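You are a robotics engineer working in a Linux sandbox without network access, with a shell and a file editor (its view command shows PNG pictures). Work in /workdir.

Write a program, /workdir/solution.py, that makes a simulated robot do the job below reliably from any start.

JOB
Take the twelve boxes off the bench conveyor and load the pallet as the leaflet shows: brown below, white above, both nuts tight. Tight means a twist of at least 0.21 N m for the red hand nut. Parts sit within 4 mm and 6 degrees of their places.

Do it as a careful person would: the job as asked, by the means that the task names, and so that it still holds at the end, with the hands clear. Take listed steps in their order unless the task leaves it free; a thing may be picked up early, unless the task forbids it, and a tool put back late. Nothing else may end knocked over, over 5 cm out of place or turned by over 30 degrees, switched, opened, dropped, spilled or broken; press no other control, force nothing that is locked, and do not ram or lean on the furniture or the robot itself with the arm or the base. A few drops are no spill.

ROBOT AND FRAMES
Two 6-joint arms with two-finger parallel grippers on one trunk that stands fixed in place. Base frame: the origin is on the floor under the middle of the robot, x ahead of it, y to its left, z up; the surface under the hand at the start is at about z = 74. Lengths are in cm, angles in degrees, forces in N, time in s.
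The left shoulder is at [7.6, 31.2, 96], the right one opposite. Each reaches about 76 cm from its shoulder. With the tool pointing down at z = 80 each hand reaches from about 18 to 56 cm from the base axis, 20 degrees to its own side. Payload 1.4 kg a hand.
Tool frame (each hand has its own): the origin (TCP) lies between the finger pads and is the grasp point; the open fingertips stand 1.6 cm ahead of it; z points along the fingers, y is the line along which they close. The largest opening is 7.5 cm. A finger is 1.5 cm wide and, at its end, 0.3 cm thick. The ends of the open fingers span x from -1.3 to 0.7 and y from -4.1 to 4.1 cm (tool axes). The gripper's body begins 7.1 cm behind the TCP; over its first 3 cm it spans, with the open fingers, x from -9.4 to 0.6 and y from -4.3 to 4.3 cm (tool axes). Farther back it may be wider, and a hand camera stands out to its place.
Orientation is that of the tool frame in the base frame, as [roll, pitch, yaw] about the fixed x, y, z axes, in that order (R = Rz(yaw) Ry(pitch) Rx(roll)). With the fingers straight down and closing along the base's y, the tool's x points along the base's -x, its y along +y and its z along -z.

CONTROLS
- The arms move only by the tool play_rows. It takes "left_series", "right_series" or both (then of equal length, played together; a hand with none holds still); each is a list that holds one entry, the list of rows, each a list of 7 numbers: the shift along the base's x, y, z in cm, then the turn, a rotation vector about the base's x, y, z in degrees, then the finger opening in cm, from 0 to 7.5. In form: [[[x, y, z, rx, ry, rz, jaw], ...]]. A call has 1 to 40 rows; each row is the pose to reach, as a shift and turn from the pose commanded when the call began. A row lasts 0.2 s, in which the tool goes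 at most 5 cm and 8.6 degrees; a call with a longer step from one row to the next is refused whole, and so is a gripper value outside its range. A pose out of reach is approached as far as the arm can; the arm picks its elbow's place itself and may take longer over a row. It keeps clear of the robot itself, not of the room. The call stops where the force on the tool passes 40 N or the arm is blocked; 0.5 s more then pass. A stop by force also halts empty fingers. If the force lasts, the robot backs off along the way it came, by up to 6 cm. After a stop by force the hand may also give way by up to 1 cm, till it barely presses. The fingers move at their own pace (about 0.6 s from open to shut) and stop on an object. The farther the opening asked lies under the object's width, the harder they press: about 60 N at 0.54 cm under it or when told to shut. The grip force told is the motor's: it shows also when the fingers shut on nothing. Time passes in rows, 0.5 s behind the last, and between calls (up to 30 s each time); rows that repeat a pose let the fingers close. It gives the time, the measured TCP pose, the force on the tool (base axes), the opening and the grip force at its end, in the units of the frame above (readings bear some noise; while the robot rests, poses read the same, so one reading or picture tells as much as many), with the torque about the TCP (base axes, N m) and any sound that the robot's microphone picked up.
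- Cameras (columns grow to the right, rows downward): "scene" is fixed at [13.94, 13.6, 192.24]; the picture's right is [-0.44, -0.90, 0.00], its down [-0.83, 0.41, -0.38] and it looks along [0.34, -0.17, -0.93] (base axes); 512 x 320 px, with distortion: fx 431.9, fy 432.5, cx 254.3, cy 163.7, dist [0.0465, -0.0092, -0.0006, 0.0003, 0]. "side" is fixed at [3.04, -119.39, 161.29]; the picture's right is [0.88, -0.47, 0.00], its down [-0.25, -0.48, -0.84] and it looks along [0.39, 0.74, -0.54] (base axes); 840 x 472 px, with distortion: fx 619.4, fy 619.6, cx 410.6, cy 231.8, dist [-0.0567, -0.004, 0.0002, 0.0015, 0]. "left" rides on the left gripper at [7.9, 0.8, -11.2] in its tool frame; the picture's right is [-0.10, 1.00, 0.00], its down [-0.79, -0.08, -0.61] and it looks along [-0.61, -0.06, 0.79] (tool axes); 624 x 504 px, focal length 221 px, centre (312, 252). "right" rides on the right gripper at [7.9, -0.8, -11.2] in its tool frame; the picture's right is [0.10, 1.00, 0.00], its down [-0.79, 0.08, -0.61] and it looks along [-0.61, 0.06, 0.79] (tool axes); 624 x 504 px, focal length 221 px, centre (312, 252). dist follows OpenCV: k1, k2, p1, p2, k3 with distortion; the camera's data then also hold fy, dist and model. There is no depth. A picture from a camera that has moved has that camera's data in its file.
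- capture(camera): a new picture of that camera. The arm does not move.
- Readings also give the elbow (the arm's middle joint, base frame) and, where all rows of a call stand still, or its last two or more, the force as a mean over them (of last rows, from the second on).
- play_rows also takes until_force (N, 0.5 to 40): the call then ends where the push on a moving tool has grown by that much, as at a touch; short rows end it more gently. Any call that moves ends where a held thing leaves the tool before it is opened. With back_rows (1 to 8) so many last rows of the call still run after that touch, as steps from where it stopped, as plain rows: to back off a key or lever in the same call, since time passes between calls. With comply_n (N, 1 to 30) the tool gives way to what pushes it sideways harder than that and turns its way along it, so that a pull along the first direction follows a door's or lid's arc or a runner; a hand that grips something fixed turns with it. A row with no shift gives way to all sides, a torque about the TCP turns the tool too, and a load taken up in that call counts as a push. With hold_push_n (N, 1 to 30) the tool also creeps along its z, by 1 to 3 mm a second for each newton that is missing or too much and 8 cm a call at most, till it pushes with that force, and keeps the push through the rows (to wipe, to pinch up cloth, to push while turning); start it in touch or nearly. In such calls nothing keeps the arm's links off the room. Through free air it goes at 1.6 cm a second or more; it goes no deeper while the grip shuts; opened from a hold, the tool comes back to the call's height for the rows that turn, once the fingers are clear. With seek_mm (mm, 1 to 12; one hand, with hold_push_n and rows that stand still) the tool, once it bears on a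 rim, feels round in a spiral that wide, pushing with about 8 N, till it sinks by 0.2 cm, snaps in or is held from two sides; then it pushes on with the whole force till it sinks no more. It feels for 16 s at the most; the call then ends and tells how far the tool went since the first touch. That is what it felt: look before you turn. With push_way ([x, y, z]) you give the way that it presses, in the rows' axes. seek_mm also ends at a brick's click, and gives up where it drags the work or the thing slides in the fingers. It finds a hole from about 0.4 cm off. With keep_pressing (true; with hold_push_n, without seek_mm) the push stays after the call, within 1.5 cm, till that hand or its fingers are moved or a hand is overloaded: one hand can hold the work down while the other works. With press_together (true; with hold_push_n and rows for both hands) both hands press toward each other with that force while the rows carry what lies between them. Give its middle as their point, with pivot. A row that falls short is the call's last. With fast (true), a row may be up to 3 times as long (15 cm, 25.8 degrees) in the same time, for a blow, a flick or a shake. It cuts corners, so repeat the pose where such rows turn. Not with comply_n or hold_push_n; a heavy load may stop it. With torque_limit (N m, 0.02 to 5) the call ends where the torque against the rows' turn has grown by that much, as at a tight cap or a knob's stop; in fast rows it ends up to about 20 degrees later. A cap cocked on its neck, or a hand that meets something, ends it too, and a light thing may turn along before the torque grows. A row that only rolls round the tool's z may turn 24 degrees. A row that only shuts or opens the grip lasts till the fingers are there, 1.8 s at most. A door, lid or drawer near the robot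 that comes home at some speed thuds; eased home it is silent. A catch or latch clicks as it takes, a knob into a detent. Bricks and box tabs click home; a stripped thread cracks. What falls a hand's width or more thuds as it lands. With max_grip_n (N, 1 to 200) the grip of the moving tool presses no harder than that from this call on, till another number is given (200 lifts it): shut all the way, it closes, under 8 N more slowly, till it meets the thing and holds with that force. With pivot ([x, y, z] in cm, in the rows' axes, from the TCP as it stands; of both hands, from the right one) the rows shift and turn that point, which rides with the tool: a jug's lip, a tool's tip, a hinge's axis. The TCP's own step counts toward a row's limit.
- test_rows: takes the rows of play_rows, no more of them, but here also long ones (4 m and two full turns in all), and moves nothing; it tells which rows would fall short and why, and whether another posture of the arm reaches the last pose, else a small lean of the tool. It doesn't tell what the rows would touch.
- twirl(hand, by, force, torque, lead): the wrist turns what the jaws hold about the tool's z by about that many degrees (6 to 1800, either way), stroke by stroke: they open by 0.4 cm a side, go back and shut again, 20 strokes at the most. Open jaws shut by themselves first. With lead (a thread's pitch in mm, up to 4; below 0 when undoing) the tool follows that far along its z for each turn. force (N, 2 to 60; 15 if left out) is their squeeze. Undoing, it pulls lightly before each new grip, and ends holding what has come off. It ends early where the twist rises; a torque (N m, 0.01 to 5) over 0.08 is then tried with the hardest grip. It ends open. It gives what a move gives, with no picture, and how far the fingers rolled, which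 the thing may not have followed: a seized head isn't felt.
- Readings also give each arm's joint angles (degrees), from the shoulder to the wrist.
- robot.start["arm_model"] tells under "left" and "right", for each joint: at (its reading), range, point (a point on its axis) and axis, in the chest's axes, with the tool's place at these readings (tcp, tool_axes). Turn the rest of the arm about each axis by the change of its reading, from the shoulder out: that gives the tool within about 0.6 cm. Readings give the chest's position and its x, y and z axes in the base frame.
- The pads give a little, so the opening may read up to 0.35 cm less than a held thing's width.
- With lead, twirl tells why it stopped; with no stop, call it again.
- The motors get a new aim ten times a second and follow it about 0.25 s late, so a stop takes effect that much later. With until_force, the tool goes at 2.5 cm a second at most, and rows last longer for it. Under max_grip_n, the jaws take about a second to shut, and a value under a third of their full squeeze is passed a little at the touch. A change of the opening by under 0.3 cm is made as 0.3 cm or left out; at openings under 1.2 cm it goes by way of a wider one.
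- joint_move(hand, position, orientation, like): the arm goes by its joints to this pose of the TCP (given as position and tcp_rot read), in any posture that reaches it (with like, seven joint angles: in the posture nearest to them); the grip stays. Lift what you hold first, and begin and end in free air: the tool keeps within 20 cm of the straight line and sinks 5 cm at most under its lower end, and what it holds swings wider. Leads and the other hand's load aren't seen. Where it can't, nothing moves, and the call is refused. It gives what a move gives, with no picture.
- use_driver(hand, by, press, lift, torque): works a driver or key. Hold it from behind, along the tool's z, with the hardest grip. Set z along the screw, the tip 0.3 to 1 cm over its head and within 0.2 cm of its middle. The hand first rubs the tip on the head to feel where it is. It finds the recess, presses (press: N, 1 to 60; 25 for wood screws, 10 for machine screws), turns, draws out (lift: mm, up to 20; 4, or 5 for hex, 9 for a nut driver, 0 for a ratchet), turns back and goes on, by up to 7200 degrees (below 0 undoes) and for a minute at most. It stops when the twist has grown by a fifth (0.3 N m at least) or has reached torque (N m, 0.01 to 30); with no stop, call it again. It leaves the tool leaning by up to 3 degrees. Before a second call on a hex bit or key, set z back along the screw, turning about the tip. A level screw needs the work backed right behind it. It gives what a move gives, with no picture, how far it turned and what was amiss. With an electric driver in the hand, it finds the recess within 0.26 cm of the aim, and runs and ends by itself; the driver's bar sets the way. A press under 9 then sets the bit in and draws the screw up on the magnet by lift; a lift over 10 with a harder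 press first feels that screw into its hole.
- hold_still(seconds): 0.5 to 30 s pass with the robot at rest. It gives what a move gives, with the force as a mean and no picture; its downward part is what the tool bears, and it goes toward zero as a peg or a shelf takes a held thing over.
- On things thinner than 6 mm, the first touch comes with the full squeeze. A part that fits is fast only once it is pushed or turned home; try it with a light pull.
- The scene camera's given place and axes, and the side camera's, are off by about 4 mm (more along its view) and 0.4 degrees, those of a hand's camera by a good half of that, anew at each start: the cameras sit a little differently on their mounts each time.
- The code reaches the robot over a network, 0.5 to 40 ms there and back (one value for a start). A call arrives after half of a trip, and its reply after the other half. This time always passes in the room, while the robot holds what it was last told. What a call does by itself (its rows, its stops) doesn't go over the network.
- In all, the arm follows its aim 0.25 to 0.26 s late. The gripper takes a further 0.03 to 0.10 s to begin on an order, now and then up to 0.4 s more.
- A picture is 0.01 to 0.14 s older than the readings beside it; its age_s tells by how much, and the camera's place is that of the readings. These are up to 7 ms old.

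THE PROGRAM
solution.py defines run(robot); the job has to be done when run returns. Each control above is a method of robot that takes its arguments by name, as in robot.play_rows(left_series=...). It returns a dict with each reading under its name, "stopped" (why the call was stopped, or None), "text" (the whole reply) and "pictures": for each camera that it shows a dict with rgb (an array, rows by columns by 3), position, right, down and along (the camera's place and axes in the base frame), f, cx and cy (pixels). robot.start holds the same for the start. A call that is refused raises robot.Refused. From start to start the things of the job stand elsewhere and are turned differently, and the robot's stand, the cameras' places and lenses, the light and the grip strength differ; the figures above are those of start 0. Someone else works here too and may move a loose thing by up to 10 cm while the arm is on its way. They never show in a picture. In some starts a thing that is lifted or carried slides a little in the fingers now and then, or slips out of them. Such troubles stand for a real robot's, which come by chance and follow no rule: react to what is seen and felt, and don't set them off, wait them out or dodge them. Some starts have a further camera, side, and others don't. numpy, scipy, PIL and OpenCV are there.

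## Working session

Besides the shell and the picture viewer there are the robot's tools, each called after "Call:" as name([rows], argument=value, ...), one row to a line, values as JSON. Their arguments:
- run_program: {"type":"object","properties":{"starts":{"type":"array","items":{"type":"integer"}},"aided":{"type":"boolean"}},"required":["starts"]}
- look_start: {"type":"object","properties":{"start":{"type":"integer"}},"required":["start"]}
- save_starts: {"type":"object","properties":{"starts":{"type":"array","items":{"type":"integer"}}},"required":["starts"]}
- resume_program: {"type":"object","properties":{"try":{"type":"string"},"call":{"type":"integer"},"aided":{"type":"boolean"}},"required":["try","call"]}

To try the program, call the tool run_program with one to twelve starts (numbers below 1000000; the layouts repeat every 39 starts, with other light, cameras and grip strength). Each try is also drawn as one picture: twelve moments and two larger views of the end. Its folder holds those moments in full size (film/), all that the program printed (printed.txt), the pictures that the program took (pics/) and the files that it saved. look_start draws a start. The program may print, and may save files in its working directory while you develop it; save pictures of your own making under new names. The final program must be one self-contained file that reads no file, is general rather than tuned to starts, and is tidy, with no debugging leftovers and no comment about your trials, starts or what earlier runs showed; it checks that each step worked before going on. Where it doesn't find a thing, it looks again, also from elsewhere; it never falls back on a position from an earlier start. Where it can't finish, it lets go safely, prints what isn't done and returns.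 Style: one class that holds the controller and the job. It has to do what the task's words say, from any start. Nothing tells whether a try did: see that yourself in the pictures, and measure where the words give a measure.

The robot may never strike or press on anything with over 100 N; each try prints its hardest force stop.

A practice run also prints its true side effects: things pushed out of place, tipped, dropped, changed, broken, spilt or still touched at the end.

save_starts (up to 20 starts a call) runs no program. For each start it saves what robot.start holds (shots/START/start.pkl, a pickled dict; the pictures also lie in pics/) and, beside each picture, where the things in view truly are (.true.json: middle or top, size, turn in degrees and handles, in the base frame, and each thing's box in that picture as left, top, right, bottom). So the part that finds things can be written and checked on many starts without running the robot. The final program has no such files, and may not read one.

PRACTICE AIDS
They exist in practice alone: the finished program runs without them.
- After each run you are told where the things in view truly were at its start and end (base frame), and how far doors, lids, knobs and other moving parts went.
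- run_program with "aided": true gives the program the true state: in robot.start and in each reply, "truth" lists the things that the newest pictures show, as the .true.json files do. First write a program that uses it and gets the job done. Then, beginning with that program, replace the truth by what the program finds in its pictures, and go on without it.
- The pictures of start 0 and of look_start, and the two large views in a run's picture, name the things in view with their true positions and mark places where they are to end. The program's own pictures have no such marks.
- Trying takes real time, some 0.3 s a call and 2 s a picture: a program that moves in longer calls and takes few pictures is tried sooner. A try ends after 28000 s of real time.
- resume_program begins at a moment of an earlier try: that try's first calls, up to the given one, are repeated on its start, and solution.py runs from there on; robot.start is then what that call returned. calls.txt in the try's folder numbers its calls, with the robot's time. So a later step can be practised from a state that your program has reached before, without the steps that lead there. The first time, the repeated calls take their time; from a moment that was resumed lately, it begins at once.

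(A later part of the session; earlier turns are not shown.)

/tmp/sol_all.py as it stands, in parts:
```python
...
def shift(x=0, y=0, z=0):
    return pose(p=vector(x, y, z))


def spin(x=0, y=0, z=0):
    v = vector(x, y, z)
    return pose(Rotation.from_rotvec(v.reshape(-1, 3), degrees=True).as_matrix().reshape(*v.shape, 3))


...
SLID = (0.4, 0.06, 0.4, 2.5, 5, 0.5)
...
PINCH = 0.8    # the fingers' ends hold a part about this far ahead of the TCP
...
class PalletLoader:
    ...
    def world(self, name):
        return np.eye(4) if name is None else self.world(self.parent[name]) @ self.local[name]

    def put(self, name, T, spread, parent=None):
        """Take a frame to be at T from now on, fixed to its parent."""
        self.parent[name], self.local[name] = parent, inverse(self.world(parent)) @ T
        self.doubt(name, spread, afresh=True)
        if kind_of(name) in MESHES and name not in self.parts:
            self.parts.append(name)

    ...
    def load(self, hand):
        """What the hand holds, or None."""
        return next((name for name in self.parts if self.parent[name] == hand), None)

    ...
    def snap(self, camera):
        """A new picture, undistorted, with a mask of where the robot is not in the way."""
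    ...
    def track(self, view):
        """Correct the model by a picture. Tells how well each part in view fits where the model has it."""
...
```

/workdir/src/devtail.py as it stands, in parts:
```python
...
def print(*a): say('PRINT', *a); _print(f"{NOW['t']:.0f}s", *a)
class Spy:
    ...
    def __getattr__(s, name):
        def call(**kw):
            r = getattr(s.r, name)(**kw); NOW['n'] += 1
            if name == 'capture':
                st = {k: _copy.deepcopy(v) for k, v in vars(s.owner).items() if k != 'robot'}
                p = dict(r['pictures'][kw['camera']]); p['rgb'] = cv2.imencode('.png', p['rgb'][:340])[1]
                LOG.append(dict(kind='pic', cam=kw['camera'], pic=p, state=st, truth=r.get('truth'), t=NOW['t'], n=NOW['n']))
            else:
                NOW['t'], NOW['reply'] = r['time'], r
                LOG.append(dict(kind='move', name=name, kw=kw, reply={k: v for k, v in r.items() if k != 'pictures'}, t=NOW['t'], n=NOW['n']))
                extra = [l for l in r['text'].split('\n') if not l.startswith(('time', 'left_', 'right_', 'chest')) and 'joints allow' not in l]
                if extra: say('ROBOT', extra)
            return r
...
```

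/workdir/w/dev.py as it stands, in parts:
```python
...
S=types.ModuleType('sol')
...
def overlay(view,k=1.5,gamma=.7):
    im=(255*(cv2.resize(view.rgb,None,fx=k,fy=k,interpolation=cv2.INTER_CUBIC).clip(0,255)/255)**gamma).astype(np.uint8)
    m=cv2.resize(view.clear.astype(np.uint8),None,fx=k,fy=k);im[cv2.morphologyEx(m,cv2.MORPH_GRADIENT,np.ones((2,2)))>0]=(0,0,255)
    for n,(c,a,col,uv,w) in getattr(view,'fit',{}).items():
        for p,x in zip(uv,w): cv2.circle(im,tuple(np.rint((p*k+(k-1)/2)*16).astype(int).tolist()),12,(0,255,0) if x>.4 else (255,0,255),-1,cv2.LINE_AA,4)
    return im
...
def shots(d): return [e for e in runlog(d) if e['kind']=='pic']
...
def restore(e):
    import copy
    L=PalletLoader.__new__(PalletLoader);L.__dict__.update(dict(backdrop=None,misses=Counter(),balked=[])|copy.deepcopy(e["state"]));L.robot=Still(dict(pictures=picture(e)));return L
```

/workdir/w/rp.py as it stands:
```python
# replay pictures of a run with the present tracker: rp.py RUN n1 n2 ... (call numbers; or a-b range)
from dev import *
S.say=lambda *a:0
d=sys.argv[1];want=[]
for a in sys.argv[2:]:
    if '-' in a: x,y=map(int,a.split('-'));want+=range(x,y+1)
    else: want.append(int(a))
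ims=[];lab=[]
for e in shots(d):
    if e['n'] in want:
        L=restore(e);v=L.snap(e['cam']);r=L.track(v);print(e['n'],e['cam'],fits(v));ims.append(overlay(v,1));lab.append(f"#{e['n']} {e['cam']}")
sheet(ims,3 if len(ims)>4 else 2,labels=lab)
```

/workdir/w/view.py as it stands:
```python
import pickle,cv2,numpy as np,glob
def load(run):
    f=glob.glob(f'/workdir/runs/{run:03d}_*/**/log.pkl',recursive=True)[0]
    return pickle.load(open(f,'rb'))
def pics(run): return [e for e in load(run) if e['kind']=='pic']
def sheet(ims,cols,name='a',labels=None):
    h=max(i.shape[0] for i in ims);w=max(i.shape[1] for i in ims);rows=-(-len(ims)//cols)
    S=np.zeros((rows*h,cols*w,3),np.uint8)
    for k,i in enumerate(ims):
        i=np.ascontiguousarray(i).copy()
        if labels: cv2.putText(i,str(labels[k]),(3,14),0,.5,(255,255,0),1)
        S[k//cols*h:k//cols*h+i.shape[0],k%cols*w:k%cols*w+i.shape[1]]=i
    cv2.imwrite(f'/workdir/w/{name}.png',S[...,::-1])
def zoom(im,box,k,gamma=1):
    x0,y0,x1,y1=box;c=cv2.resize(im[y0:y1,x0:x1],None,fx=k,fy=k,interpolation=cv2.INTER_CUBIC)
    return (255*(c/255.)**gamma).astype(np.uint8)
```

```bash
cd /workdir/w; for s in 26 11 51 46; do echo == $s; ./lg 023_start$s 3000 120 | grep -E "STROKE|turn|height|holds|closed" | sed -n '/STROKE/,$p' | awk '/STROKE/{print ""; print; next} /turn/{printf "%s ", $(NF-1)} /closed/{printf "| "} /height/{printf "h=%s ", $NF}'; echo; done
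```

```text
== 26

1002 #556 STROKE nut 2 right 20.61 13 [-.59 .25 -.77]
| .05 .03 .05 | .07 .09 .05 | .07 .08 .07 | .07 .05 .05 | .04 .08 .07 h=.74] | .07 .06 .07 | -.0 .07 .02 | .06 .1 .04 | .07 .02 .05 h=.63] | .09 .08 .08 | .08 .08 .04 | .05 .06 .07 | .05 .05 .06 h=.51] | .09 .06 .11 | .1 .05 .05 | .08 .07 .05 | .1 .05 .08 h=.39] | .07 .09 .07 | .12 .07 .06 | .08 .1 .1 | .06 .1 .06 h=.28] | .07 .06 .06 | .06 .06 .15 | .61 h=.22] | .54 h=.21] 
1237 #712 STROKE nut 1 right 9.6 25 [-.12 -.07 -.99]
| .04 .04 .06 .06 .05 .05 | .03 .01 .03 .03 .05 .05 | .04 .03 .04 .05 .06 .05 h=.62] | .03 .06 .06 .07 .03 .06 | .03 .03 .04 .05 .05 .05 h=.49] | .05 .01 .04 .06 .04 .05 | .01 .02 .02 .02 .05 .04 h=.37] | .06 .04 .03 .07 .04 .05 | .07 .01 .05 .04 .06 .05 h=.26] | .07 .04 .07 .07 .05 .06 | .06 .03 .08 .04 .06 .04 h=.14] | .02 .03 .32 .44 h=.12] | .55 h=.11] 
== 11

816 #447 STROKE nut 2 right 17.42 13 [-.51 .14 -.85]
| .1 .1 .08 | .03 .08 .03 | .09 .08 .04 | .05 .05 .06 | .1 .03 .08 h=.62] | .05 .06 .08 | .05 .04 .07 | .06 .06 .09 | .05 .07 .04 h=.51] | .06 .05 .05 | .09 .08 .06 | .08 .05 .05 | .05 .08 .07 h=.4] | .09 .07 .06 | .0 .07 .06 | .06 .07 .05 | .08 .07 .08 h=.29] | .11 .04 .03 | .08 .07 .0 | .1 .11 .05 | .1 .09 .08 h=.17] | .08 .09 .03 | .06 .04 .04 | .09 .11 .28 | .42 h=.1] | .38 .55 h=.11] 
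1064 #611 STROKE nut 1 right 7.86 25 [-.12 -.07 -.99]
| .06 .06 .1 .08 .04 .05 | .07 .04 .07 .08 .05 .07 | .05 .03 .05 .07 .05 .04 h=.66] | .05 .04 .04 .05 .03 .05 | .06 .04 .06 .04 .03 .02 h=.54] | .04 .04 .07 .07 .08 .05 | .05 .07 .06 .06 .06 .08 h=.43] | .02 .05 .03 .05 .08 .06 | .05 .05 .11 .07 .06 .07 h=.3] | .07 .07 .05 .04 .01 .07 | .01 .01 .04 .06 .04 .08 h=.17] | .02 .08 .09 .06 .06 .37 | .38 .44 h=.11] | .51 h=.1] 
== 51

940 #521 STROKE nut 1 right 17.73 13 [-.43 .18 -.88]

953 #528 STROKE nut 1 right 20.36 13 [-.56 .32 -.77]
| .07 .07 -.01 | .08 .08 .02 | .05 .05 .07 | .08 .06 .05 | .09 .02 .01 h=.74] | .08 .06 .06 | .07 .08 .06 | .09 .09 .04 | .06 .07 .04 h=.62] | .08 .1 .06 | .02 .09 .05 | .08 .07 .03 | .05 .08 .04 h=.53] | .06 .07 .08 | .05 .04 .06 | .04 .04 .07 | .07 .06 .03 h=.43] | .09 .08 .03 | .04 .1 .03 | .07 .08 .03 | .08 .12 .08 h=.27] | .09 .06 .01 | .1 .07 .06 | .1 .16 .18 | .27 .36 .44 h=.21] | .41 .37 .19 .65 h=.19] 
1204 #695 STROKE nut 2 right 8.32 25 [-.06 -.04 -1.]
| .04 .04 .05 .03 .04 .05 | .04 .05 .01 .04 .05 .07 | .07 .04 .04 .06 .07 .05 h=.66] | .08 .07 .05 .01 .07 .03 | .06 .07 .06 .03 .07 .03 h=.54] | .09 .07 .09 .1 .05 .07 | .1 .08 .05 .11 .05 .07 h=.41] | .05 .09 .06 .07 .06 .06 | .04 .07 .04 .06 .07 .05 h=.29] | .06 .07 .06 .07 .09 .07 | .06 .08 .06 .04 .08 .06 h=.16] | .04 .07 .06 .16 .51 h=.1] | .44 h=.09] 
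== 46

1161 #669 STROKE nut 1 right 7.41 25 [.06 .03 -1.]
| .07 .06 .06 .05 .04 .03 | .06 .04 .03 .07 .04 .03 | .05 .03 .07 .05 .03 .01 h=.6] | .02 .02 .03 .02 .02 .03 | .01 .02 -.0 .03 .04 .05 h=.46] | .05 .04 .03 .04 .07 .04 | .01 .05 .03 .04 .05 .02 h=.31] | .03 .0 .04 .04 .03 .04 | .04 .03 .03 .04 .01 .07 h=.18] | .03 .02 .02 .02 .03 .03 | -.01 .03 .01 .05 .02 .06 h=.07] | .03 .03 .04 .03 .11 .39 | .41 .59 h=.01] | .27 .62 h=-.] 
1375 #797 STROKE nut 2 right 16.35 13 [.38 -.16 -.91]
| .06 .07 .03 | .11 .01 .06 | .05 .06 .01 | .05 .09 .04 | .05 .05 .05 h=.66] | .08 .04 .05 | .06 .06 .01 | .09 .08 .07 | .06 .06 .06 h=.55] | .09 .08 .07 | .08 .07 .09 | .04 .04 .03 | .08 .08 .06 h=.46] | .06 .05 .04 | .06 .05 .07 | .06 .1 .07 | .07 .04 .05 h=.35] | .08 .07 .02 | .05 .04 .06 | .07 .04 .07 | .02 .02 .04 h=.22] | .06 .06 .04 | .07 .08 .06 | .09 .07 .16 | .46 h=.1] | .47 h=.09] 
```

```bash
cd /workdir/w; sed -i "s/and 'joints allow' not in l/and 'joints allow' not in l and 'stops so far' not in l/" ../src/devtail.py; ./lg 023_start11 70 200 | grep -v "stops so far: ., the hardest at 4. N']" | head -20; echo; ./lg 023_start26 48 200; echo;  ./lg 023_start46 22 200
```

```text
1259 #724 turn 20 [.04 -.14 -.13 .01 -.19 .27] [-.23 .17 .08] .06 2.91
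1260 #725 turn 24 [-.01 .09 -.04 -.21 -.42 2.19] [-.34 .69 .43] .37 2.91
1268 #728 closed 2.91 55.0
1269 #729 turn 1 [.16 -.16 .03 .05 -.01 2.03] [-.08 .07 .46] .38 2.91
1270 #730 turn 2 [.03 -.06 . -.09 -.2 3.23] [-.21 .63 .41] .44 2.91
1272 #733 look {} bad []
1272 #733 height 2174.96 [-.01 -. .11]
1274 #734 closed 2.87 55.2
1275 #735 turn 1 [. -.05 -.14 -.38 -.03 3.03] [.48 -.61 .59] .51 2.87
1277 #738 look {} bad []
1277 #738 height 2182.46 [-.02 -.01 .1]
1277 #738 PRINT nut 1 holds a twist of .51 N m
1277 #738 DONE tighten the second nut
1277 #738 HAUL left [8. .19 -. . -. .] cost 13.83 [-2.76 -9.76 4.41] [.22 .84 -.5] [-.45 -.37 -.81] 1.3
1292 #742 look {'pallet': [588, .45]} bad ['w2', 'post 4', 'b4']
1294 #743 at grip [-.07 .02 -.04 .13 -.03 -.06]
1295 #744 haul .1 [-.18 -.06 -.05 .01 -.11 -.23] trim [.17 .1 -.14 -.25 .01 -.03] .0
1296 #745 haul .2 [-.76 -.21 -.33 .35 .75 -1.23] trim [.56 .14 -.6 -.3 .53 -.08] .0
1296 #746 haul .3 [-1.43 -.31 -.55 .62 1.44 -2.27] trim [1.46 .37 -1.88 -.45 1.8 -.19] .0
1297 #747 haul .4 [-2.1 -.29 -.61 1.03 1.8 -2.36] trim [3.01 1.33 -4.02 -.97 2.51 -.15] .0

1430 #827 height 2077.47 [-.04 -. .12]
1432 #828 closed 2.86 58.5
1432 #829 turn 1 [.05 -.01 .18 -.04 -.18 3.55] [.05 .24 .59] .55 2.86
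1434 #832 look {} bad []
1434 #832 height 2084.97 [-.05 .01 .11]
1434 #832 PRINT nut 1 holds a twist of .55 N m
1434 #832 DONE tighten the second nut
1434 #832 HAUL right [7.99 .44 -. -. -. .] cost 11.63 [2.4 -9.8 4.41] [. .87 -.5] [-.34 -.47 -.81] 1.3
1438 #833 ROBOT ['stopped in row 10 (right hand): the held thing left the tool; the commanded pose is now the measured one']
1438 #833 PRINT Trouble: the right arm was stopped: stopped in row 10 (right hand): the held thing left the tool; the commanded pose is now the measured one
1450 #841 round pallet 5 [.34 .34 .33] 0 [-. -.01 1. 52.33 -6.38 74.26]
1450 #841 round pallet 5 [.36 .35 .34] .71 [-. -.01 1. 50.44 -8.58 74.25]
1450 #841 search scene camera pallet .71 [-. -.01 1. 50.44 -8.58 74.25]
1456 #843 look {'pallet': [438, .44]} bad ['plate', 'w2']
1456 #843 HAUL left [7.79 1.83 -. -. -. .] cost 10.05 [2.04 -9.76 4.41] [.22 .84 -.5] [-.45 -.37 -.81] 1.3
1469 #847 look {'pallet': [606, .38]} bad ['w2']
1470 #848 at grip [.04 -.07 -.14 -.03 -.34 -.29]
1471 #849 haul .1 [-.12 .21 -.18 .43 .22 -.11] trim [-.04 .25 -.59 .24 .11 -.24] .0
1472 #850 haul .2 [-.76 -.05 -.33 .6 .86 -.94] trim [.29 .41 -1.04 -.22 .45 -.23] .0
1473 #851 haul .3 [-1.43 -.24 -.54 .63 1.25 -1.95] trim [1.25 .64 -2.25 -.35 1.44 -.24] .0
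1474 #852 haul .4 [-1.11 -.97 -.56 .35 2.18 -2.76] trim [1.89 .57 -1.54 -2.43 3.68 -.2] .0
1475 #853 haul .5 [-1.76 -.98 -.6 .43 1.61 -3.31] trim [3.21 .59 -1.9 -2.93 5.56 -.32] .0
1476 #854 haul .6 [-1.58 -1.25 -.63 -.41 1.38 -3.67] trim [4.38 .21 -1.96 -2.76 8.02 -.42] .0
1477 #855 haul .7 [-1.32 -.94 -.59 -.32 1.93 -3.63] trim [4.81 .09 -2.02 -3.04 10.72 -.57] .0
1478 #856 haul .8 [-.63 -.01 -.54 .01 1.99 -1.27] trim [4.75 .15 -2.2 -4.19 12.51 -.34] .0
1478 #857 haul .9 [.38 .4 -.49 1.39 -.11 1.33] trim [4.74 -.34 -1.58 -5.07 11.04 -.42] .0
1479 #858 haul 1.0 [-.07 .53 -.29 1.21 .37 .73] trim [4.72 -.19 -1.81 -5.91 10.32 -.49] .0
1480 #859 haul 1.0 [-.11 .51 -.41 1.07 .33 .71] trim [4.71 -.18 -2.09 -6.25 9.64 -.52] .0
1481 #860 haul 1.0 [-.11 .5 -.42 1.06 .35 .41] trim [4.66 -.17 -2.39 -6.49 9.33 -.67] .0
1492 #866 hauled [6.35 .84 . .01 . -1.33]
1492 #866 HAUL right [6.13 2.23 -. -. -. .] cost 11.57 [2.4 -9.8 4.41] [. .87 -.5] [-. -.5 -.87] 1.3
1500 #868 look {'pallet': [411, .39]} bad ['w4', 'w2', 'b6']
1502 #869 at grip [.08 -.09 -.19 -.35 .44 -.09]
1503 #870 haul .1 [-.02 . -.07 -.03 -.09 -.19] trim [.11 -.07 -.06 -.22 .02 .06] .0
1503 #871 haul .2 [-.14 .01 -.08 -.38 -.06 .07] trim [.02 -.13 -.12 -.12 .18 .13] .0
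1504 #872 haul .3 [-.7 -.2 -.12 -1.31 .9 -.] trim [-.33 .18 -.73 -1.4 .57 .04] .0
1505 #873 haul .4 [-1.21 -.33 -.27 -2.21 .89 -.43] trim [-1.33 .41 -1.9 -2.87 2.16 -.26] .0
1506 #874 haul .5 [-1.1 -.44 -.32 -3.08 1.29 -.99] trim [-2.24 .43 -2.05 -5.57 4.27 -.62] .0
1506 #875 haul .6 [-.69 -.6 -.41 -1.88 .69 -.75] trim [-2.39 .38 -2.71 -6.29 5.53 -.64] .0
1507 #876 haul .7 [-.07 -.61 -.48 -.79 1.08 -.55] trim [-2.1 .23 -2.7 -7.37 5.51 -.72] .0
1508 #877 haul .8 [-.59 -.72 -.53 -1.32 .84 -.57] trim [-2.09 .22 -3.76 -7.53 6. -.74] .0
1508 #878 haul .9 [.55 -.46 -.53 .62 .67 -.32] trim [-1.15 -.37 -3.12 -7.67 4.98 -.85] .0
1509 #879 haul 1.0 [-.07 -.57 -.44 .26 1.1 -.35] trim [-.74 -.32 -3.41 -8.2 4.35 -1.29] .0
1510 #880 haul 1.0 [-.03 -.1 -.55 -.22 .35 -.05] trim [-.71 -.93 -3.31 -8.16 4.32 -1.31] .0
1511 #881 haul 1.0 [.01 -.01 -.46 -.02 .53 .15] trim [-.68 -1.3 -3.15 -8.25 4.1 -1.35] .0
1521 #887 hauled [4.77 .61 . .01 .01 -.39]
1521 #887 DONE put the pallet back
1523 #888 DONE clear the hands

1626 #960 PRINT Trouble: the right arm was stopped: stopped in row 9 (right hand): the held thing left the tool; the commanded pose is now the measured one
1638 #968 round pallet 5 [.25 .24 .23] .74 [.01 .01 1. 53.4 -17.11 74.29]
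1638 #968 search scene camera pallet .74 [.01 .01 1. 53.4 -17.11 74.29]
1643 #970 look {'pallet': [217, .64]} bad []
1643 #970 HAUL right [4.98 1.49 . -. -. -.] cost 11.22 [-2.4 9.8 4.41] [. -.87 -.5] [. .5 -.87] 1.3
1649 #972 look {'pallet': [410, .36]} bad ['w4', 'w2', 'b6', 'b5']
1651 #973 at grip [-.04 -.14 -.03 -.35 .28 -.05]
1652 #974 haul .1 [-.09 -.18 -.09 -.23 .06 -.08] trim [-. .08 -.22 -.39 .15 -.03] .0
1653 #975 haul .2 [.01 -.01 .08 -.01 -.17 -.1] trim [-.01 .1 -.22 -.37 .22 -.03] .0
1653 #976 haul .3 [-.37 -.16 -.07 -.65 .35 -.03] trim [-.13 .17 -.58 -.48 .45 -.02] .0
1654 #977 haul .4 [-.81 -.29 -.12 -1.39 .89 .04] trim [-.52 .49 -1.68 -1.15 1.02 -.] .0
1655 #978 haul .5 [-1.19 -.38 -.21 -2.97 1.07 -.98] trim [-1.71 .54 -2.2 -3.29 3.53 -.23] .0
1656 #979 haul .6 [-.71 -.69 -.19 -1.66 1.15 -.8] trim [-1.75 .78 -2.97 -4.69 4.49 -.3] .0
1656 #980 haul .7 [-.67 -.93 -.27 -1.93 .8 -1.59] trim [-1.75 .76 -3.44 -5.88 6.16 -.46] .0
1657 #981 haul .8 [.21 -.69 -.26 -.86 .12 -1.49] trim [-1.27 .07 -2.81 -6.31 7.08 -.49] .0
1658 #982 haul .9 [-.26 -.76 -.2 -.85 .22 -1.3] trim [-1.09 -.02 -3.02 -6.42 8.04 -.6] .0
1658 #983 haul 1.0 [-.72 -.86 -.36 -1.73 .99 -1.02] trim [-1.07 -. -3.98 -7.07 9.17 -.6] .0
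1659 #984 haul 1.0 [-.64 -.76 -.3 -1.5 1.14 -1.33] trim [-1.07 .06 -4.32 -8.72 10.36 -.99] .0
1660 #985 haul 1.0 [.9 .99 -.48 2.72 .95 2.59] trim [-.55 -.32 -3.04 -8.7 7.66 -.98] .0
1671 #991 hauled [4.47 .67 . .01 .03 -1.75]
1671 #991 DONE put the pallet back
1672 #992 DONE clear the hands
```

```bash
cd /workdir/w; ./lg 023_start16 3000 200 | sed -n '/DONE load the white/,$p' | head -70
```

```text
507 #308 DONE load the white boxes
507 #308 MOVE right post 1 [34. -7.58] -> pallet [-12.94 6.61] cost 14.16 grip [. -.42 11.08] [. .53 -.85] pitch .0 open 3.8
512 #310 look {'post 1': [68, .6]} bad ['plate', 'rack']
514 #311 at grip [-.22 -.21 -.23 -.04 .26 .19]
516 #313 closed 1.56 33.2
517 #315 look {'post 1': [35, .08]} bad ['plate', 'post 1']
517 #315 REFIT post 1 .55 [.08 -1.35 -.37 -12.94 -.45 .66]
517 #315 lifted 1.52 in hand [1.34 -.06 -.41 .03 12.95 -.61] trim [.05 -.17 -.04 -.09 .04 .08]
517 #315 place 8.34 [. . . . . .] 2.12
526 #317 look {'post 1': [68, .44], 'pallet': [162, .47]} bad ['plate']
526 #317 hover [.26 .38 3.19 -.7 -1.78 -.1] slid [-.2 -.09 .34 1.06 -1.59 -.19]
531 #319 settled [-.04 .07 2.2 .06 .07 -.18]
533 #320 down [.19 .08 .79 .1 -.21 .05]
534 #321 home [1.22 .53 .06 1.09 -2.22 -.02]
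537 #325 look {'post 1': [83, .04]} bad ['plate', 'post 1']
537 #325 round post 1 5 [.35 .35 .34] 0 [-. . 1. 56.61 -7.95 76.19]
537 #325 round post 1 5 [.35 .34 .34] 0 [-. . 1. 56.61 -7.95 76.19]
537 #325 round post 1 4 [.78 .77 .77] .4 [-.76 -.06 .64 65.42 -3.19 67.11]
537 #325 REFIT post 1 .4 [8.81 4.76 -9.08 12.53 -48.43 -17.68]
537 #325 sits False [.18 -.13 -.11 .56 .23 -.28]
537 #325 MOVE right post 2 [34. -12.81] -> pallet [-12.94 6.61] cost 13.8 grip [. -.42 11.08] [. .53 -.85] pitch .0 open 3.8
547 #327 look {'post 2': [52, .74]} bad ['rack']
549 #328 at grip [.09 .01 .1 .02 -.16 .2]
550 #329 closed 1.56 25.0
552 #331 look {'post 2': [32, .14]} bad ['rack', 'post 2']
552 #331 REFIT post 2 .62 [-.08 -2.25 .44 -18.34 .35 2.65]
552 #331 lifted 1.52 in hand [1.67 .1 -1.56 -1.84 18.33 -2.02] trim [.04 -.12 -.35 .16 .11 .1]
552 #331 place 11.74 [. . . . . .] 2.12
561 #333 look {'post 2': [71, .45], 'pallet': [198, .42]} bad ['plate']
561 #333 hover [.29 .39 2.89 .15 .76 .05] slid [-.19 -. .46 .23 .26 -.01]
566 #334 settled [.02 .1 2.06 . -.03 .21]
567 #335 down [.26 .08 .9 .26 -.43 .04]
568 #336 home [.55 .27 -.26 .6 -1.15 .06]
571 #340 look {'post 2': [87, .04]} bad ['plate', 'post 2']
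571 #340 round post 2 4 [.34 .33 .32] 0 [-. . 1. 56.54 -7.96 76.18]
571 #340 round post 2 4 [.51 .49 .48] 0 [-. . 1. 56.54 -7.96 76.18]
571 #340 round post 2 5 [.89 .88 .87] .55 [-.91 .03 .4 67. -8.11 74.39]
571 #340 REFIT post 2 .55 [10.46 -.15 -1.8 -.48 -66. -2.46]
571 #340 sits False [.18 -.13 -.11 .56 .23 -.28]
571 #340 PRINT Trouble: no arm can bring post 2 to its place
585 #345 PRINT Trouble: no arm can bring post 2 to its place
587 #347 PRINT Trouble: no arm can bring post 2 to its place
589 #349 PRINT Trouble: no arm can bring post 2 to its place
591 #351 PRINT Trouble: no arm can bring post 2 to its place
592 #353 PRINT Trouble: no arm can bring post 2 to its place
594 #355 PRINT Trouble: no arm can bring post 2 to its place
596 #357 PRINT Trouble: no arm can bring post 2 to its place
596 #357 PRINT Not done: set the corner posts; lay the lid on; put the nuts on; tighten the first nut; tighten the second nut; put the pallet back; clear the hands
```

```bash
cd /workdir/w; python rp.py 023_start16 310 315 317 325 333 340 2>&1 | cut -c1-300; cat rz.py
```

```text
310 right white2:217/.66/.88 plate:198/.25/.49 pallet:174/.57/.57 post2:115/.72/.85 rack:97/.28/.30 post1:68/.60/.80 white6:50/.69/.99 brown4:28/.68/.90 conveyor:589/.71/.78
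315 right plate:216/.27/.54 white2:199/.65/.88 pallet:191/.60/.64 rack:93/.44/.41 post2:86/.71/.85 white6:37/.68/.99 post1:35/.08/.79 brown4:34/.70/.88 post3:19/.70/.95 conveyor:563/.73/.78
317 right white6:362/.49/.99 white1:230/.54/.98 plate:198/.23/.21 pallet:162/.46/.35 white5:96/.60/.95 white2:89/.58/1.00 post1:68/.44/.96 white3:9/.41/.98 conveyor:348/.53/.78
325 right white6:361/.51/.99 white1:252/.52/.99 plate:146/.23/.25 pallet:101/.23/.44 white5:88/.55/.92 post1:83/.04/.20 conveyor:345/.55/.79
333 right white6:365/.46/.99 white1:232/.47/.96 plate:223/.17/.28 pallet:198/.33/.33 white2:172/.64/.99 white5:95/.56/.96 post2:71/.45/.94 post1:18/.09/.92 white3:9/.32/1.00 brown3:8/.36/1.00 conveyor:363/.55/.73
340 right white6:363/.50/.99 white1:239/.48/.99 plate:206/.08/.32 white2:156/.55/.99 pallet:151/.31/.40 white5:95/.52/.96 post2:87/.04/.57 post1:21/.08/.92 white3:6/.33/1.00 conveyor:354/.53/.77
# rz.py K RUN:n[:x0,y0,x1,y1] ... zoomed overlays
from dev import *
S.say=lambda *a:0
k=float(sys.argv[1]);ims=[];lab=[]
for a in sys.argv[2:]:
    d,n,*b=a.split(':');b=[int(int(x)*k) for x in (b[0] if b else '220,100,420,330').split(',')]
    e=[e for e in shots(d) if e['n']==int(n)][0]
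    L=restore(e);v=L.snap(e['cam']);r=L.track(v);print(e['n'],e['cam'],fits(v));ims.append(overlay(v,k)[b[1]:b[3],b[0]:b[2]]);lab.append(a)
sheet(ims,min(len(ims),int(2000/ims[0].shape[1])),labels=lab)
```

View /workdir/w/a.png

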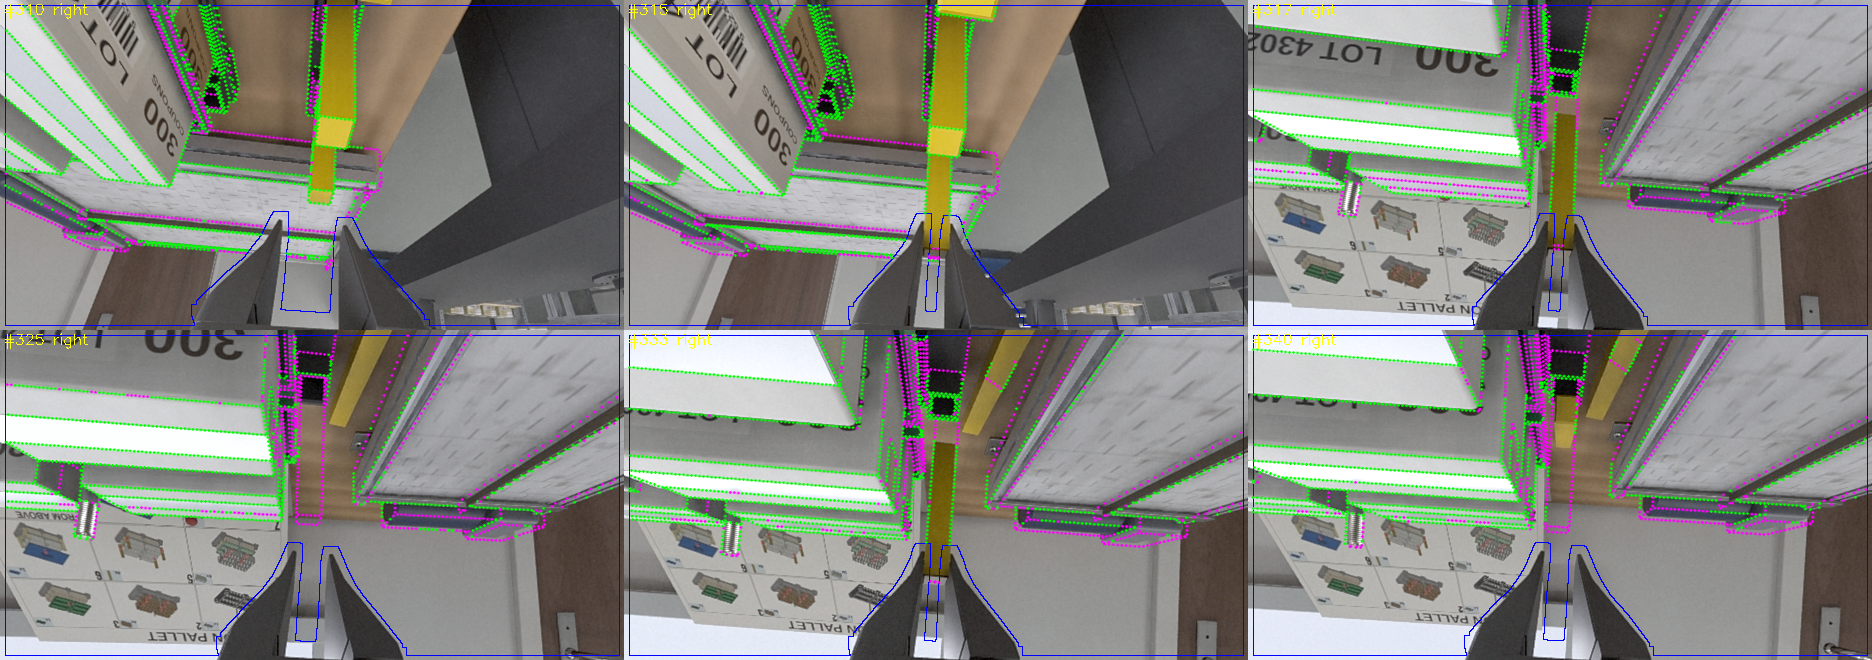

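```bash
cd /workdir/w; cat > t32.py <<'E'
from dev import *
S.say=lambda *a:0
ims=[];lab=[]
for a in sys.argv[1:]:
    d,n=a.split(':');e=[e for e in shots(d) if e['n']==int(n)][0]
    for ang in (-24,-16,-8,0,8,16):
        L=restore(e);hand=e['cam'];name=L.load(hand);v=L.snap(hand)
        L.put(name,L.world(hand)@shift(z=PINCH)@spin(y=ang)@shift(z=-PINCH)@L.local[name],SLID,hand);r=L.track(v)
        print(n,ang,'fit %.2f sup %.1f own %.1f'%(r.get(name,-1),v.support,(v.fit[name][4]-.5).sum()),v.fit[name][0],L.local[name][:3,3],L.local[name][:3,2])
        if ang in(-16,0): ims.append(overlay(v,4)[4*70:4*280,4*280:4*350]);lab.append(f'{n} {ang}')
sheet(ims,len(ims),labels=lab)
E
python t32.py 023_start16:315 023_start16:317 023_start16:333
```

```text
315 -24 fit 0.24 sup 38.4 own 0.1 32 [ 1.31  0.   11.03] [-0.14 -0.   -0.99]
315 -16 fit 0.22 sup 39.3 own 1.8 32 [ 2.72  0.   10.74] [-0.27 -0.   -0.96]
315 -8 fit 0.11 sup 39.6 own 3.7 33 [ 4.07 -0.   10.26] [-0.4  -0.   -0.91]
315 0 fit 0.07 sup 38.7 own 3.1 34 [ 5.35 -0.    9.6 ] [-0.53  0.   -0.85]
315 8 fit 0.08 sup 38.7 own 3.8 35 [ 6.52 -0.    8.76] [-0.64  0.   -0.77]
315 16 fit 0.34 sup 42.4 own 4.0 30 [7.53 0.01 7.77] [-0.74 -0.   -0.67]
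317 -24 fit 0.05 sup -36.8 own 2.5 52 [ 2.71 -0.06 11.2 ] [-0.35  0.01 -0.94]
317 -16 fit 0.37 sup -32.0 own 9.1 59 [ 5.13 -0.08 10.45] [-0.48  0.01 -0.88]
317 -8 fit 0.44 sup -31.4 own 10.6 59 [ 5.27 -0.1   9.71] [-0.55  0.02 -0.83]
317 0 fit 0.45 sup -33.6 own 4.5 73 [ 6.47 -0.15  9.82] [-0.66  0.02 -0.75]
317 8 fit 0.38 sup -42.2 own -4.9 95 [ 7.97 -0.17  9.37] [-0.79  0.02 -0.61]
317 16 fit 0.37 sup -52.9 own -12.1 95 [ 8.14 -0.13  7.33] [-0.89  0.02 -0.46]
333 -24 fit 0.08 sup -11.5 own 4.8 54 [ 3.62  0.1  10.38] [-0.44 -0.   -0.9 ]
333 -16 fit 0.43 sup -7.3 own 11.2 60 [5.37 0.14 9.79] [-0.55 -0.01 -0.84]
333 -8 fit 0.40 sup -6.0 own 11.2 60 [5.49 0.12 9.11] [-0.62 -0.   -0.79]
333 0 fit 0.55 sup -14.0 own 5.0 71 [6.98 0.09 9.02] [-0.74  0.   -0.67]
333 8 fit 0.42 sup -23.1 own -4.5 76 [7.88 0.08 8.1 ] [-0.86  0.   -0.51]
333 16 fit 0.45 sup -33.2 own -7.0 83 [8.58 0.1  6.52] [-0.95  0.   -0.3 ]
```

View /workdir/w/a.png

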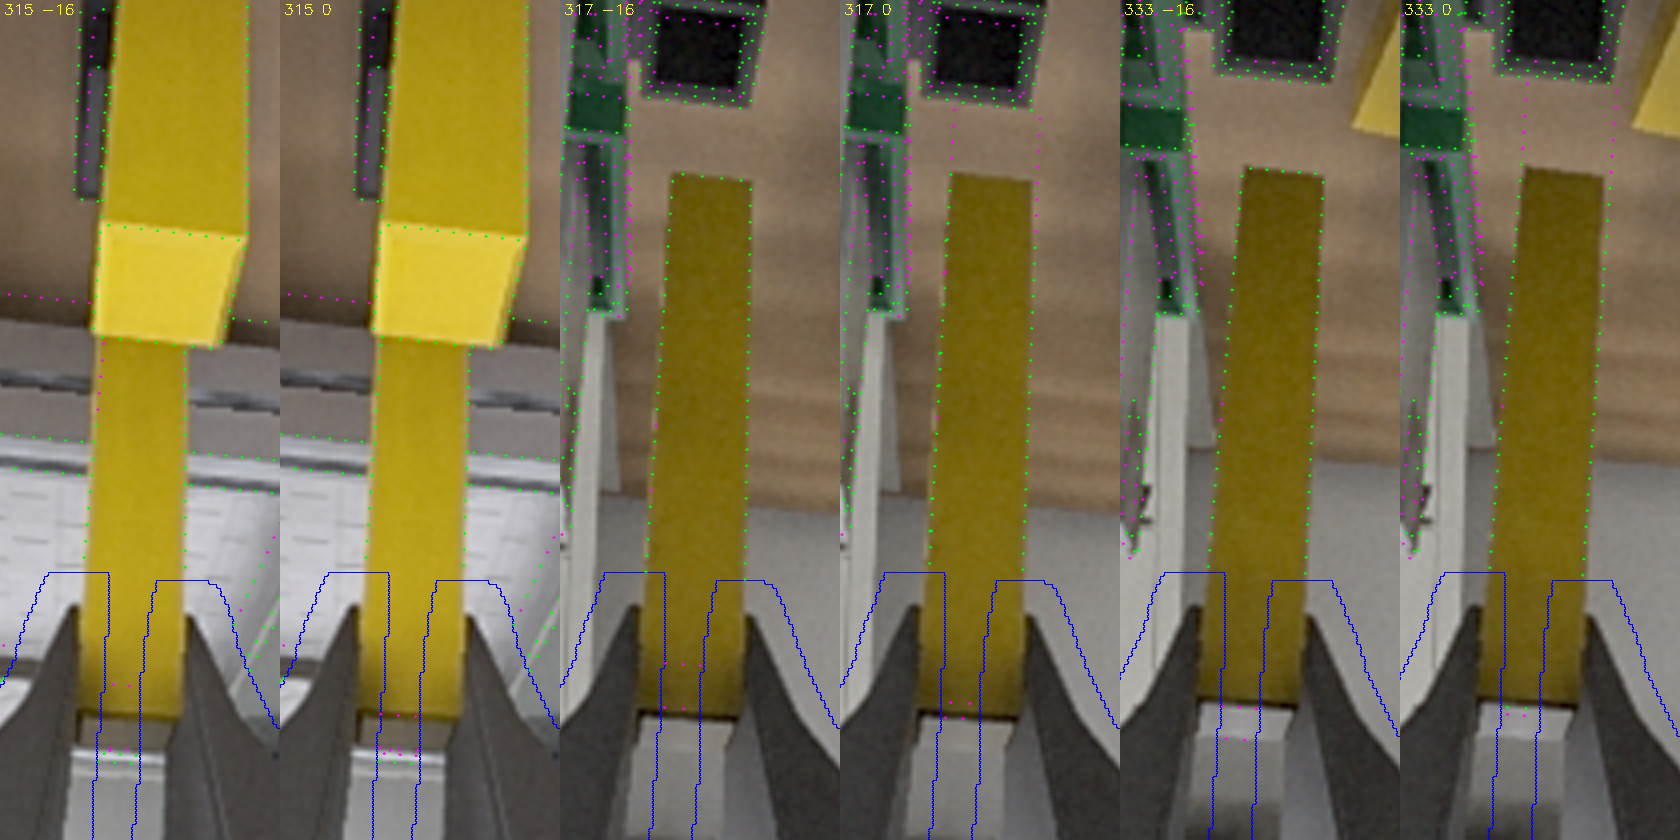

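```bash
cd /workdir/w; ./lg 023_start26 3000 170 | grep -B34 "box 3 does not go in\|b3 does not go in" | cut -c1-150; echo; ./lg 023_start26 3000 170 | grep -B8 -A22 "cannot be placed"
```

```text
292 #168 closed 3.58 29.8
293 #170 look {'b3': [77, .59]} bad []
293 #170 lifted 3.58 in hand [.16 .02 -.17 .23 .81 .11] trim [-.01 -.27 -1.24 -.4 .01 -.02]
293 #170 place 3.09 [. . . . . 180.] 4.88
298 #172 look {'b3': [75, .72], 'pallet': [848, .54]} bad ['post 4']
298 #172 hover [.88 -.47 2.45 -1.3 -1.17 -.14] slid [.06 -.01 -.08 -.07 .36 .12]
300 #173 settled [-.03 -.02 1.09 .06 .1 -.17]
301 #174 down [.05 .34 .36 1.06 -.26 -.02]
304 #175 wiggled [-.11 .49 .33 1.66 -.19 -.03]
305 #177 look {'b3': [68, .71], 'pallet': [774, .58]} bad ['post 4']
305 #177 hover [-.15 -.2 1.05 .2 .32 -.29] slid [-.02 -. -.05 .06 -.42 .02]
306 #178 settled [-.22 -.01 1.1 -. .47 .07]
308 #179 down [.08 .14 .41 .62 -.23 -.06]
311 #180 wiggled [.1 .35 .39 1.42 -.16 .07]
312 #182 look {'b3': [73, .74], 'pallet': [823, .6]} bad ['post 4']
312 #182 hover [.14 .07 1.41 -. -.32 -.37] slid [.03 . .02 -.11 .43 .08]
313 #183 settled [-.01 -.12 1.36 -.03 -.01 .09]
315 #184 down [.16 .19 .35 .68 -.19 .2]
318 #185 wiggled [.14 .4 .43 1.19 -. .06]
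319 #187 look {'b3': [78, .72], 'pallet': [814, .57]} bad ['post 4']
319 #187 hover [-.24 -.04 1.27 .2 .64 .13] slid [-.02 -. -.03 .03 -.34 .01]
320 #188 settled [.16 .05 1.3 .33 -.25 .06]
322 #189 down [.08 .32 .39 .93 .04 .09]
325 #190 wiggled [.09 .31 .41 1.13 .15 -.03]
326 #192 look {'b3': [73, .73], 'pallet': [840, .6]} bad ['post 4']
326 #192 hover [.12 .32 1.47 .54 .02 -.3] slid [.01 -. .06 .04 .32 .08]
327 #193 settled [-.04 -.29 1.04 -.88 -.08 .12]
328 #194 down [.14 .22 .3 .63 -.19 -.1]
332 #195 wiggled [.02 .46 .25 1.13 -.12 -.01]
333 #197 look {'b3': [69, .7], 'pallet': [788, .57]} bad ['post 4']
333 #197 hover [-.14 .03 1.07 .04 .53 .07] slid [.02 -. -.01 .04 .11 -.02]
334 #198 settled [.09 .05 1.22 .06 -.05 .08]
335 #199 down [.11 .1 .26 .38 -.43 .03]
339 #200 wiggled [.15 .14 .23 .77 -.25 .09]
340 #201 PRINT Trouble: b3 does not go in

765 #417 sits True [-.06 -.03 -.1 .01 1.52 -.7]
765 #417 MOVE right post 4 [39.47 -8.28] -> pallet [12.94 6.61] cost 13.11 grip [-.33 . 11.13] [.41 . -.91] pitch .0 open 3.8
777 #421 look {'post 4': [67, .66]} bad []
779 #422 at grip [-.08 .04 .06 -.07 .13 .08]
780 #423 closed 1.54 35.0
781 #425 look {'post 4': [51, .45]} bad ['plate']
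781 #425 REFIT post 4 .57 [.47 .08 -.68 .61 -4.9 .75]
781 #425 lifted 1.52 in hand [-.17 .05 .44 -.73 -5.88 -.51] trim [.05 -.11 -.02 -.1 -.06 .02]
781 #425 PRINT Trouble: post 4 cannot be placed as it is held
804 #435 MOVE right post 4 [34.41 -7.74] -> pallet [12.94 6.61] cost 12.97 grip [. -.33 11.13] [. .41 -.91] pitch .0 open 3.8
809 #437 look {'post 4': [73, .68]} bad []
811 #438 at grip [.09 -.05 -.05 .14 .14 .03]
812 #439 closed 1.55 37.4
813 #441 look {'post 4': [50, .48]} bad []
813 #441 lifted 1.53 in hand [-.03 -.01 -.09 -.08 -.89 .01] trim [.24 .04 -.36 -.06 -.27 .23]
813 #441 place 9.49 [. . . . . .] 2.13
818 #443 look {'post 4': [53, .4], 'pallet': [238, .35]} bad ['plate']
818 #443 REFIT post 4 .6 [.53 -.04 -.83 -.09 -3.83 -.27]
818 #443 hover [.58 -.14 2.22 -.44 -1.99 -.78] slid [-.14 -.03 1.08 .33 -1.73 .12]
822 #444 settled [.08 -.07 2.35 -.35 -.18 .02]
823 #445 down [.28 .18 .78 .1 -.42 .29]
824 #446 home [.49 .02 -.66 -.08 -.9 .21]
827 #450 look {'post 4': [73, .65]} bad ['plate', 'b3']
827 #450 sits True [.02 .02 -.1 -.04 1.24 -.1]
827 #450 MOVE left post 2 [39.47 2.16] -> pallet [-12.94 -6.61] cost 2.91 grip [. .33 10.33] [. -.41 -.91] pitch .0 open 3.8
840 #454 look {'post 2': [59, .66]} bad ['w5']
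842 #455 at grip [.12 .04 .03 -.13 -.16 .19]
843 #456 closed 1.53 35.3
844 #458 look {'post 2': [50, .62]} bad ['w5', 'b4']
844 #458 lifted 1.52 in hand [. -.03 -.19 .47 -1.44 -.19] trim [.04 .12 -.49 .01 -.08 -.]
844 #458 place 3.51 [. . . . . 90.] 3.72
```

```bash
cd /workdir/w; for s in 3 26 16 11 46 51; do echo; echo == $s; ./lg 023_start$s 3000 170 | awk '/MOVE/{printf "\n%s%s: ", substr($4,1,1), $5} / down /{gsub(/\[/,""); printf "d%s ", $6} /wiggled/{gsub(/\[/,""); printf "w%s ", $6} / sits /{gsub(/\[/,""); printf "%s(%s)", substr($4,1,1),$7} /Trouble/{printf "!"}' | grep -E "^.[bw][1-6]" | tr '\n' ';'; done
```

```text
== 3
rb5: d.04 F(.12);rb5: d-.04 T(.05);lb4: d-.03 T(-.05);lb6: d.01 T(-.06);lb3: d-.03 T(-.02);lw2: d-.19 F(-.06);lb1: d-.11 T(-.);rb1: d. T(-.07);lw3: d-.06 T(-.08);lb2: d-.13 T(-.09);lw6: ;lw2: d.21 w.37 d.03 T(-.04);lw5: d.04 T(-.04);rw6: d-.02 T(-.05);lw3: d-.03 T(-.);lw4: d-.05 T(-.03);lw1: d-.04 T(-.01)!!!!!!!!;
== 26
lb4: d.68 w.79 d.61 w.93 d.26 w.25 d.3 w.19 d.54 w.29 d.04 T(.07);rb2: d.4 w-.03 T(-.06);lb1: d.28 w.23 d.02 T(-.02);lb3: d-.15 T(-.03);rb3: d.36 w.33 d.41 w.39 d.35 w.43 d.39 w.41 d.3 w.25 d.26 w.23 !;rb3: ;rb3: d-.04 T(-.);lb6: d-.05 T(-.09);lw3: d-.11 T(-.01);lb5: ;lb5: d.15 T(-.12);lw5: d.11 T(-.07);rw3: d.26 w.14 T(-.07);lw6: d-. T(-.04);rw1: d.46 w-.12 T(-.09);lw2: d.01 T(-.07);lw4: d-.04 T(-.11);
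== 16
rb3: d-.06 T(-.11);rb1: d.06 T(-.04);rb2: d-.03 T(-.06);rb6: d-.03 T(-.06);lb4: d-.04 T(-.04);lw2: d-.26 T(-.05);lb5: d-.12 T(-.07);rb5: ;rb5: d-.08 T(-.1);rw1: d-.01 T(-.09);rw5: d-.01 T(-.08);rw6: d.02 T(-.08);rw3: d-.09 T(-.1);lw2: d.33 w-.03 T(-.08);rw4: d-.05 T(-.11);
== 11
lb6: d.07 T(-.08);rb2: d.06 T(-.11);lb1: d-.11 T(-.05);lb4: d-.04 T(-.05);lb3: d-.05 T(-.07);lw6: d.16 T(.13);lb5: d-.06 T(-.05);lw5: d.04 T(-.04);rw1: d-.02 T(-.08);lw6: d-.04 T(-.05);lw2: d.16 T(-.);lw4: !;lw4: !;lw4: d.51 w.54 d-.06 T(-.04);lw3: d.04 T(-.05);
== 46
rb2: d.04 T(-.14);rb5: d.17 w.2 d.33 w.25 d.52 w.33 d.35 w.32 d.32 w.36 d.27 w.33 !;rb5: d-.05 T(-.03);lb3: d1.07 w.98 d.65 w.01 T(-.06);rb1: d.01 T(-.05);lb6: !;lb6: !;lb6: d-.02 T(-.02);lw6: d-.04 F(.07);lb4: !;lb4: d-.08 F(-.02);rb4: d-.07 T(-.04);rw3: d-.06 T(-.1);rw1: d.51 w.36 d.43 w.5 d.5 w.54 d.37 w.45 d.49 w.59 d.52 w.44 !;rw1: d.16 T(-.03);lw5: d-.01 T(-.04);lw6: d-.51 T(.13);rw6: d-.07 T(-.06);lw2: d-.05 T(-.06);lw4: !;rw4: d.36 w.38 d.04 T(-.03);
== 51
lb4: d.02 T(-.05);rb3: d.01 T(-.04);lb5: d-.06 T(-.04);rb2: d-.04 T(-.05);lb1: d-.1 T(-.05);lw3: d-.23 T(-.08);lb6: !;lb6: d-.13 T(-.08);rb6: d-.02 T(-.06);lw1: d.01 T(-.07);rw3: d.5 w.64 d-.04 T(-.08);lw5: d-.02 T(-.08);rw2: d-.03 T(-.06);lw6: !;lw6: ;lw6: d-.05 T(-.07);lw4: !;lw4: d.17 T(-.11);
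```

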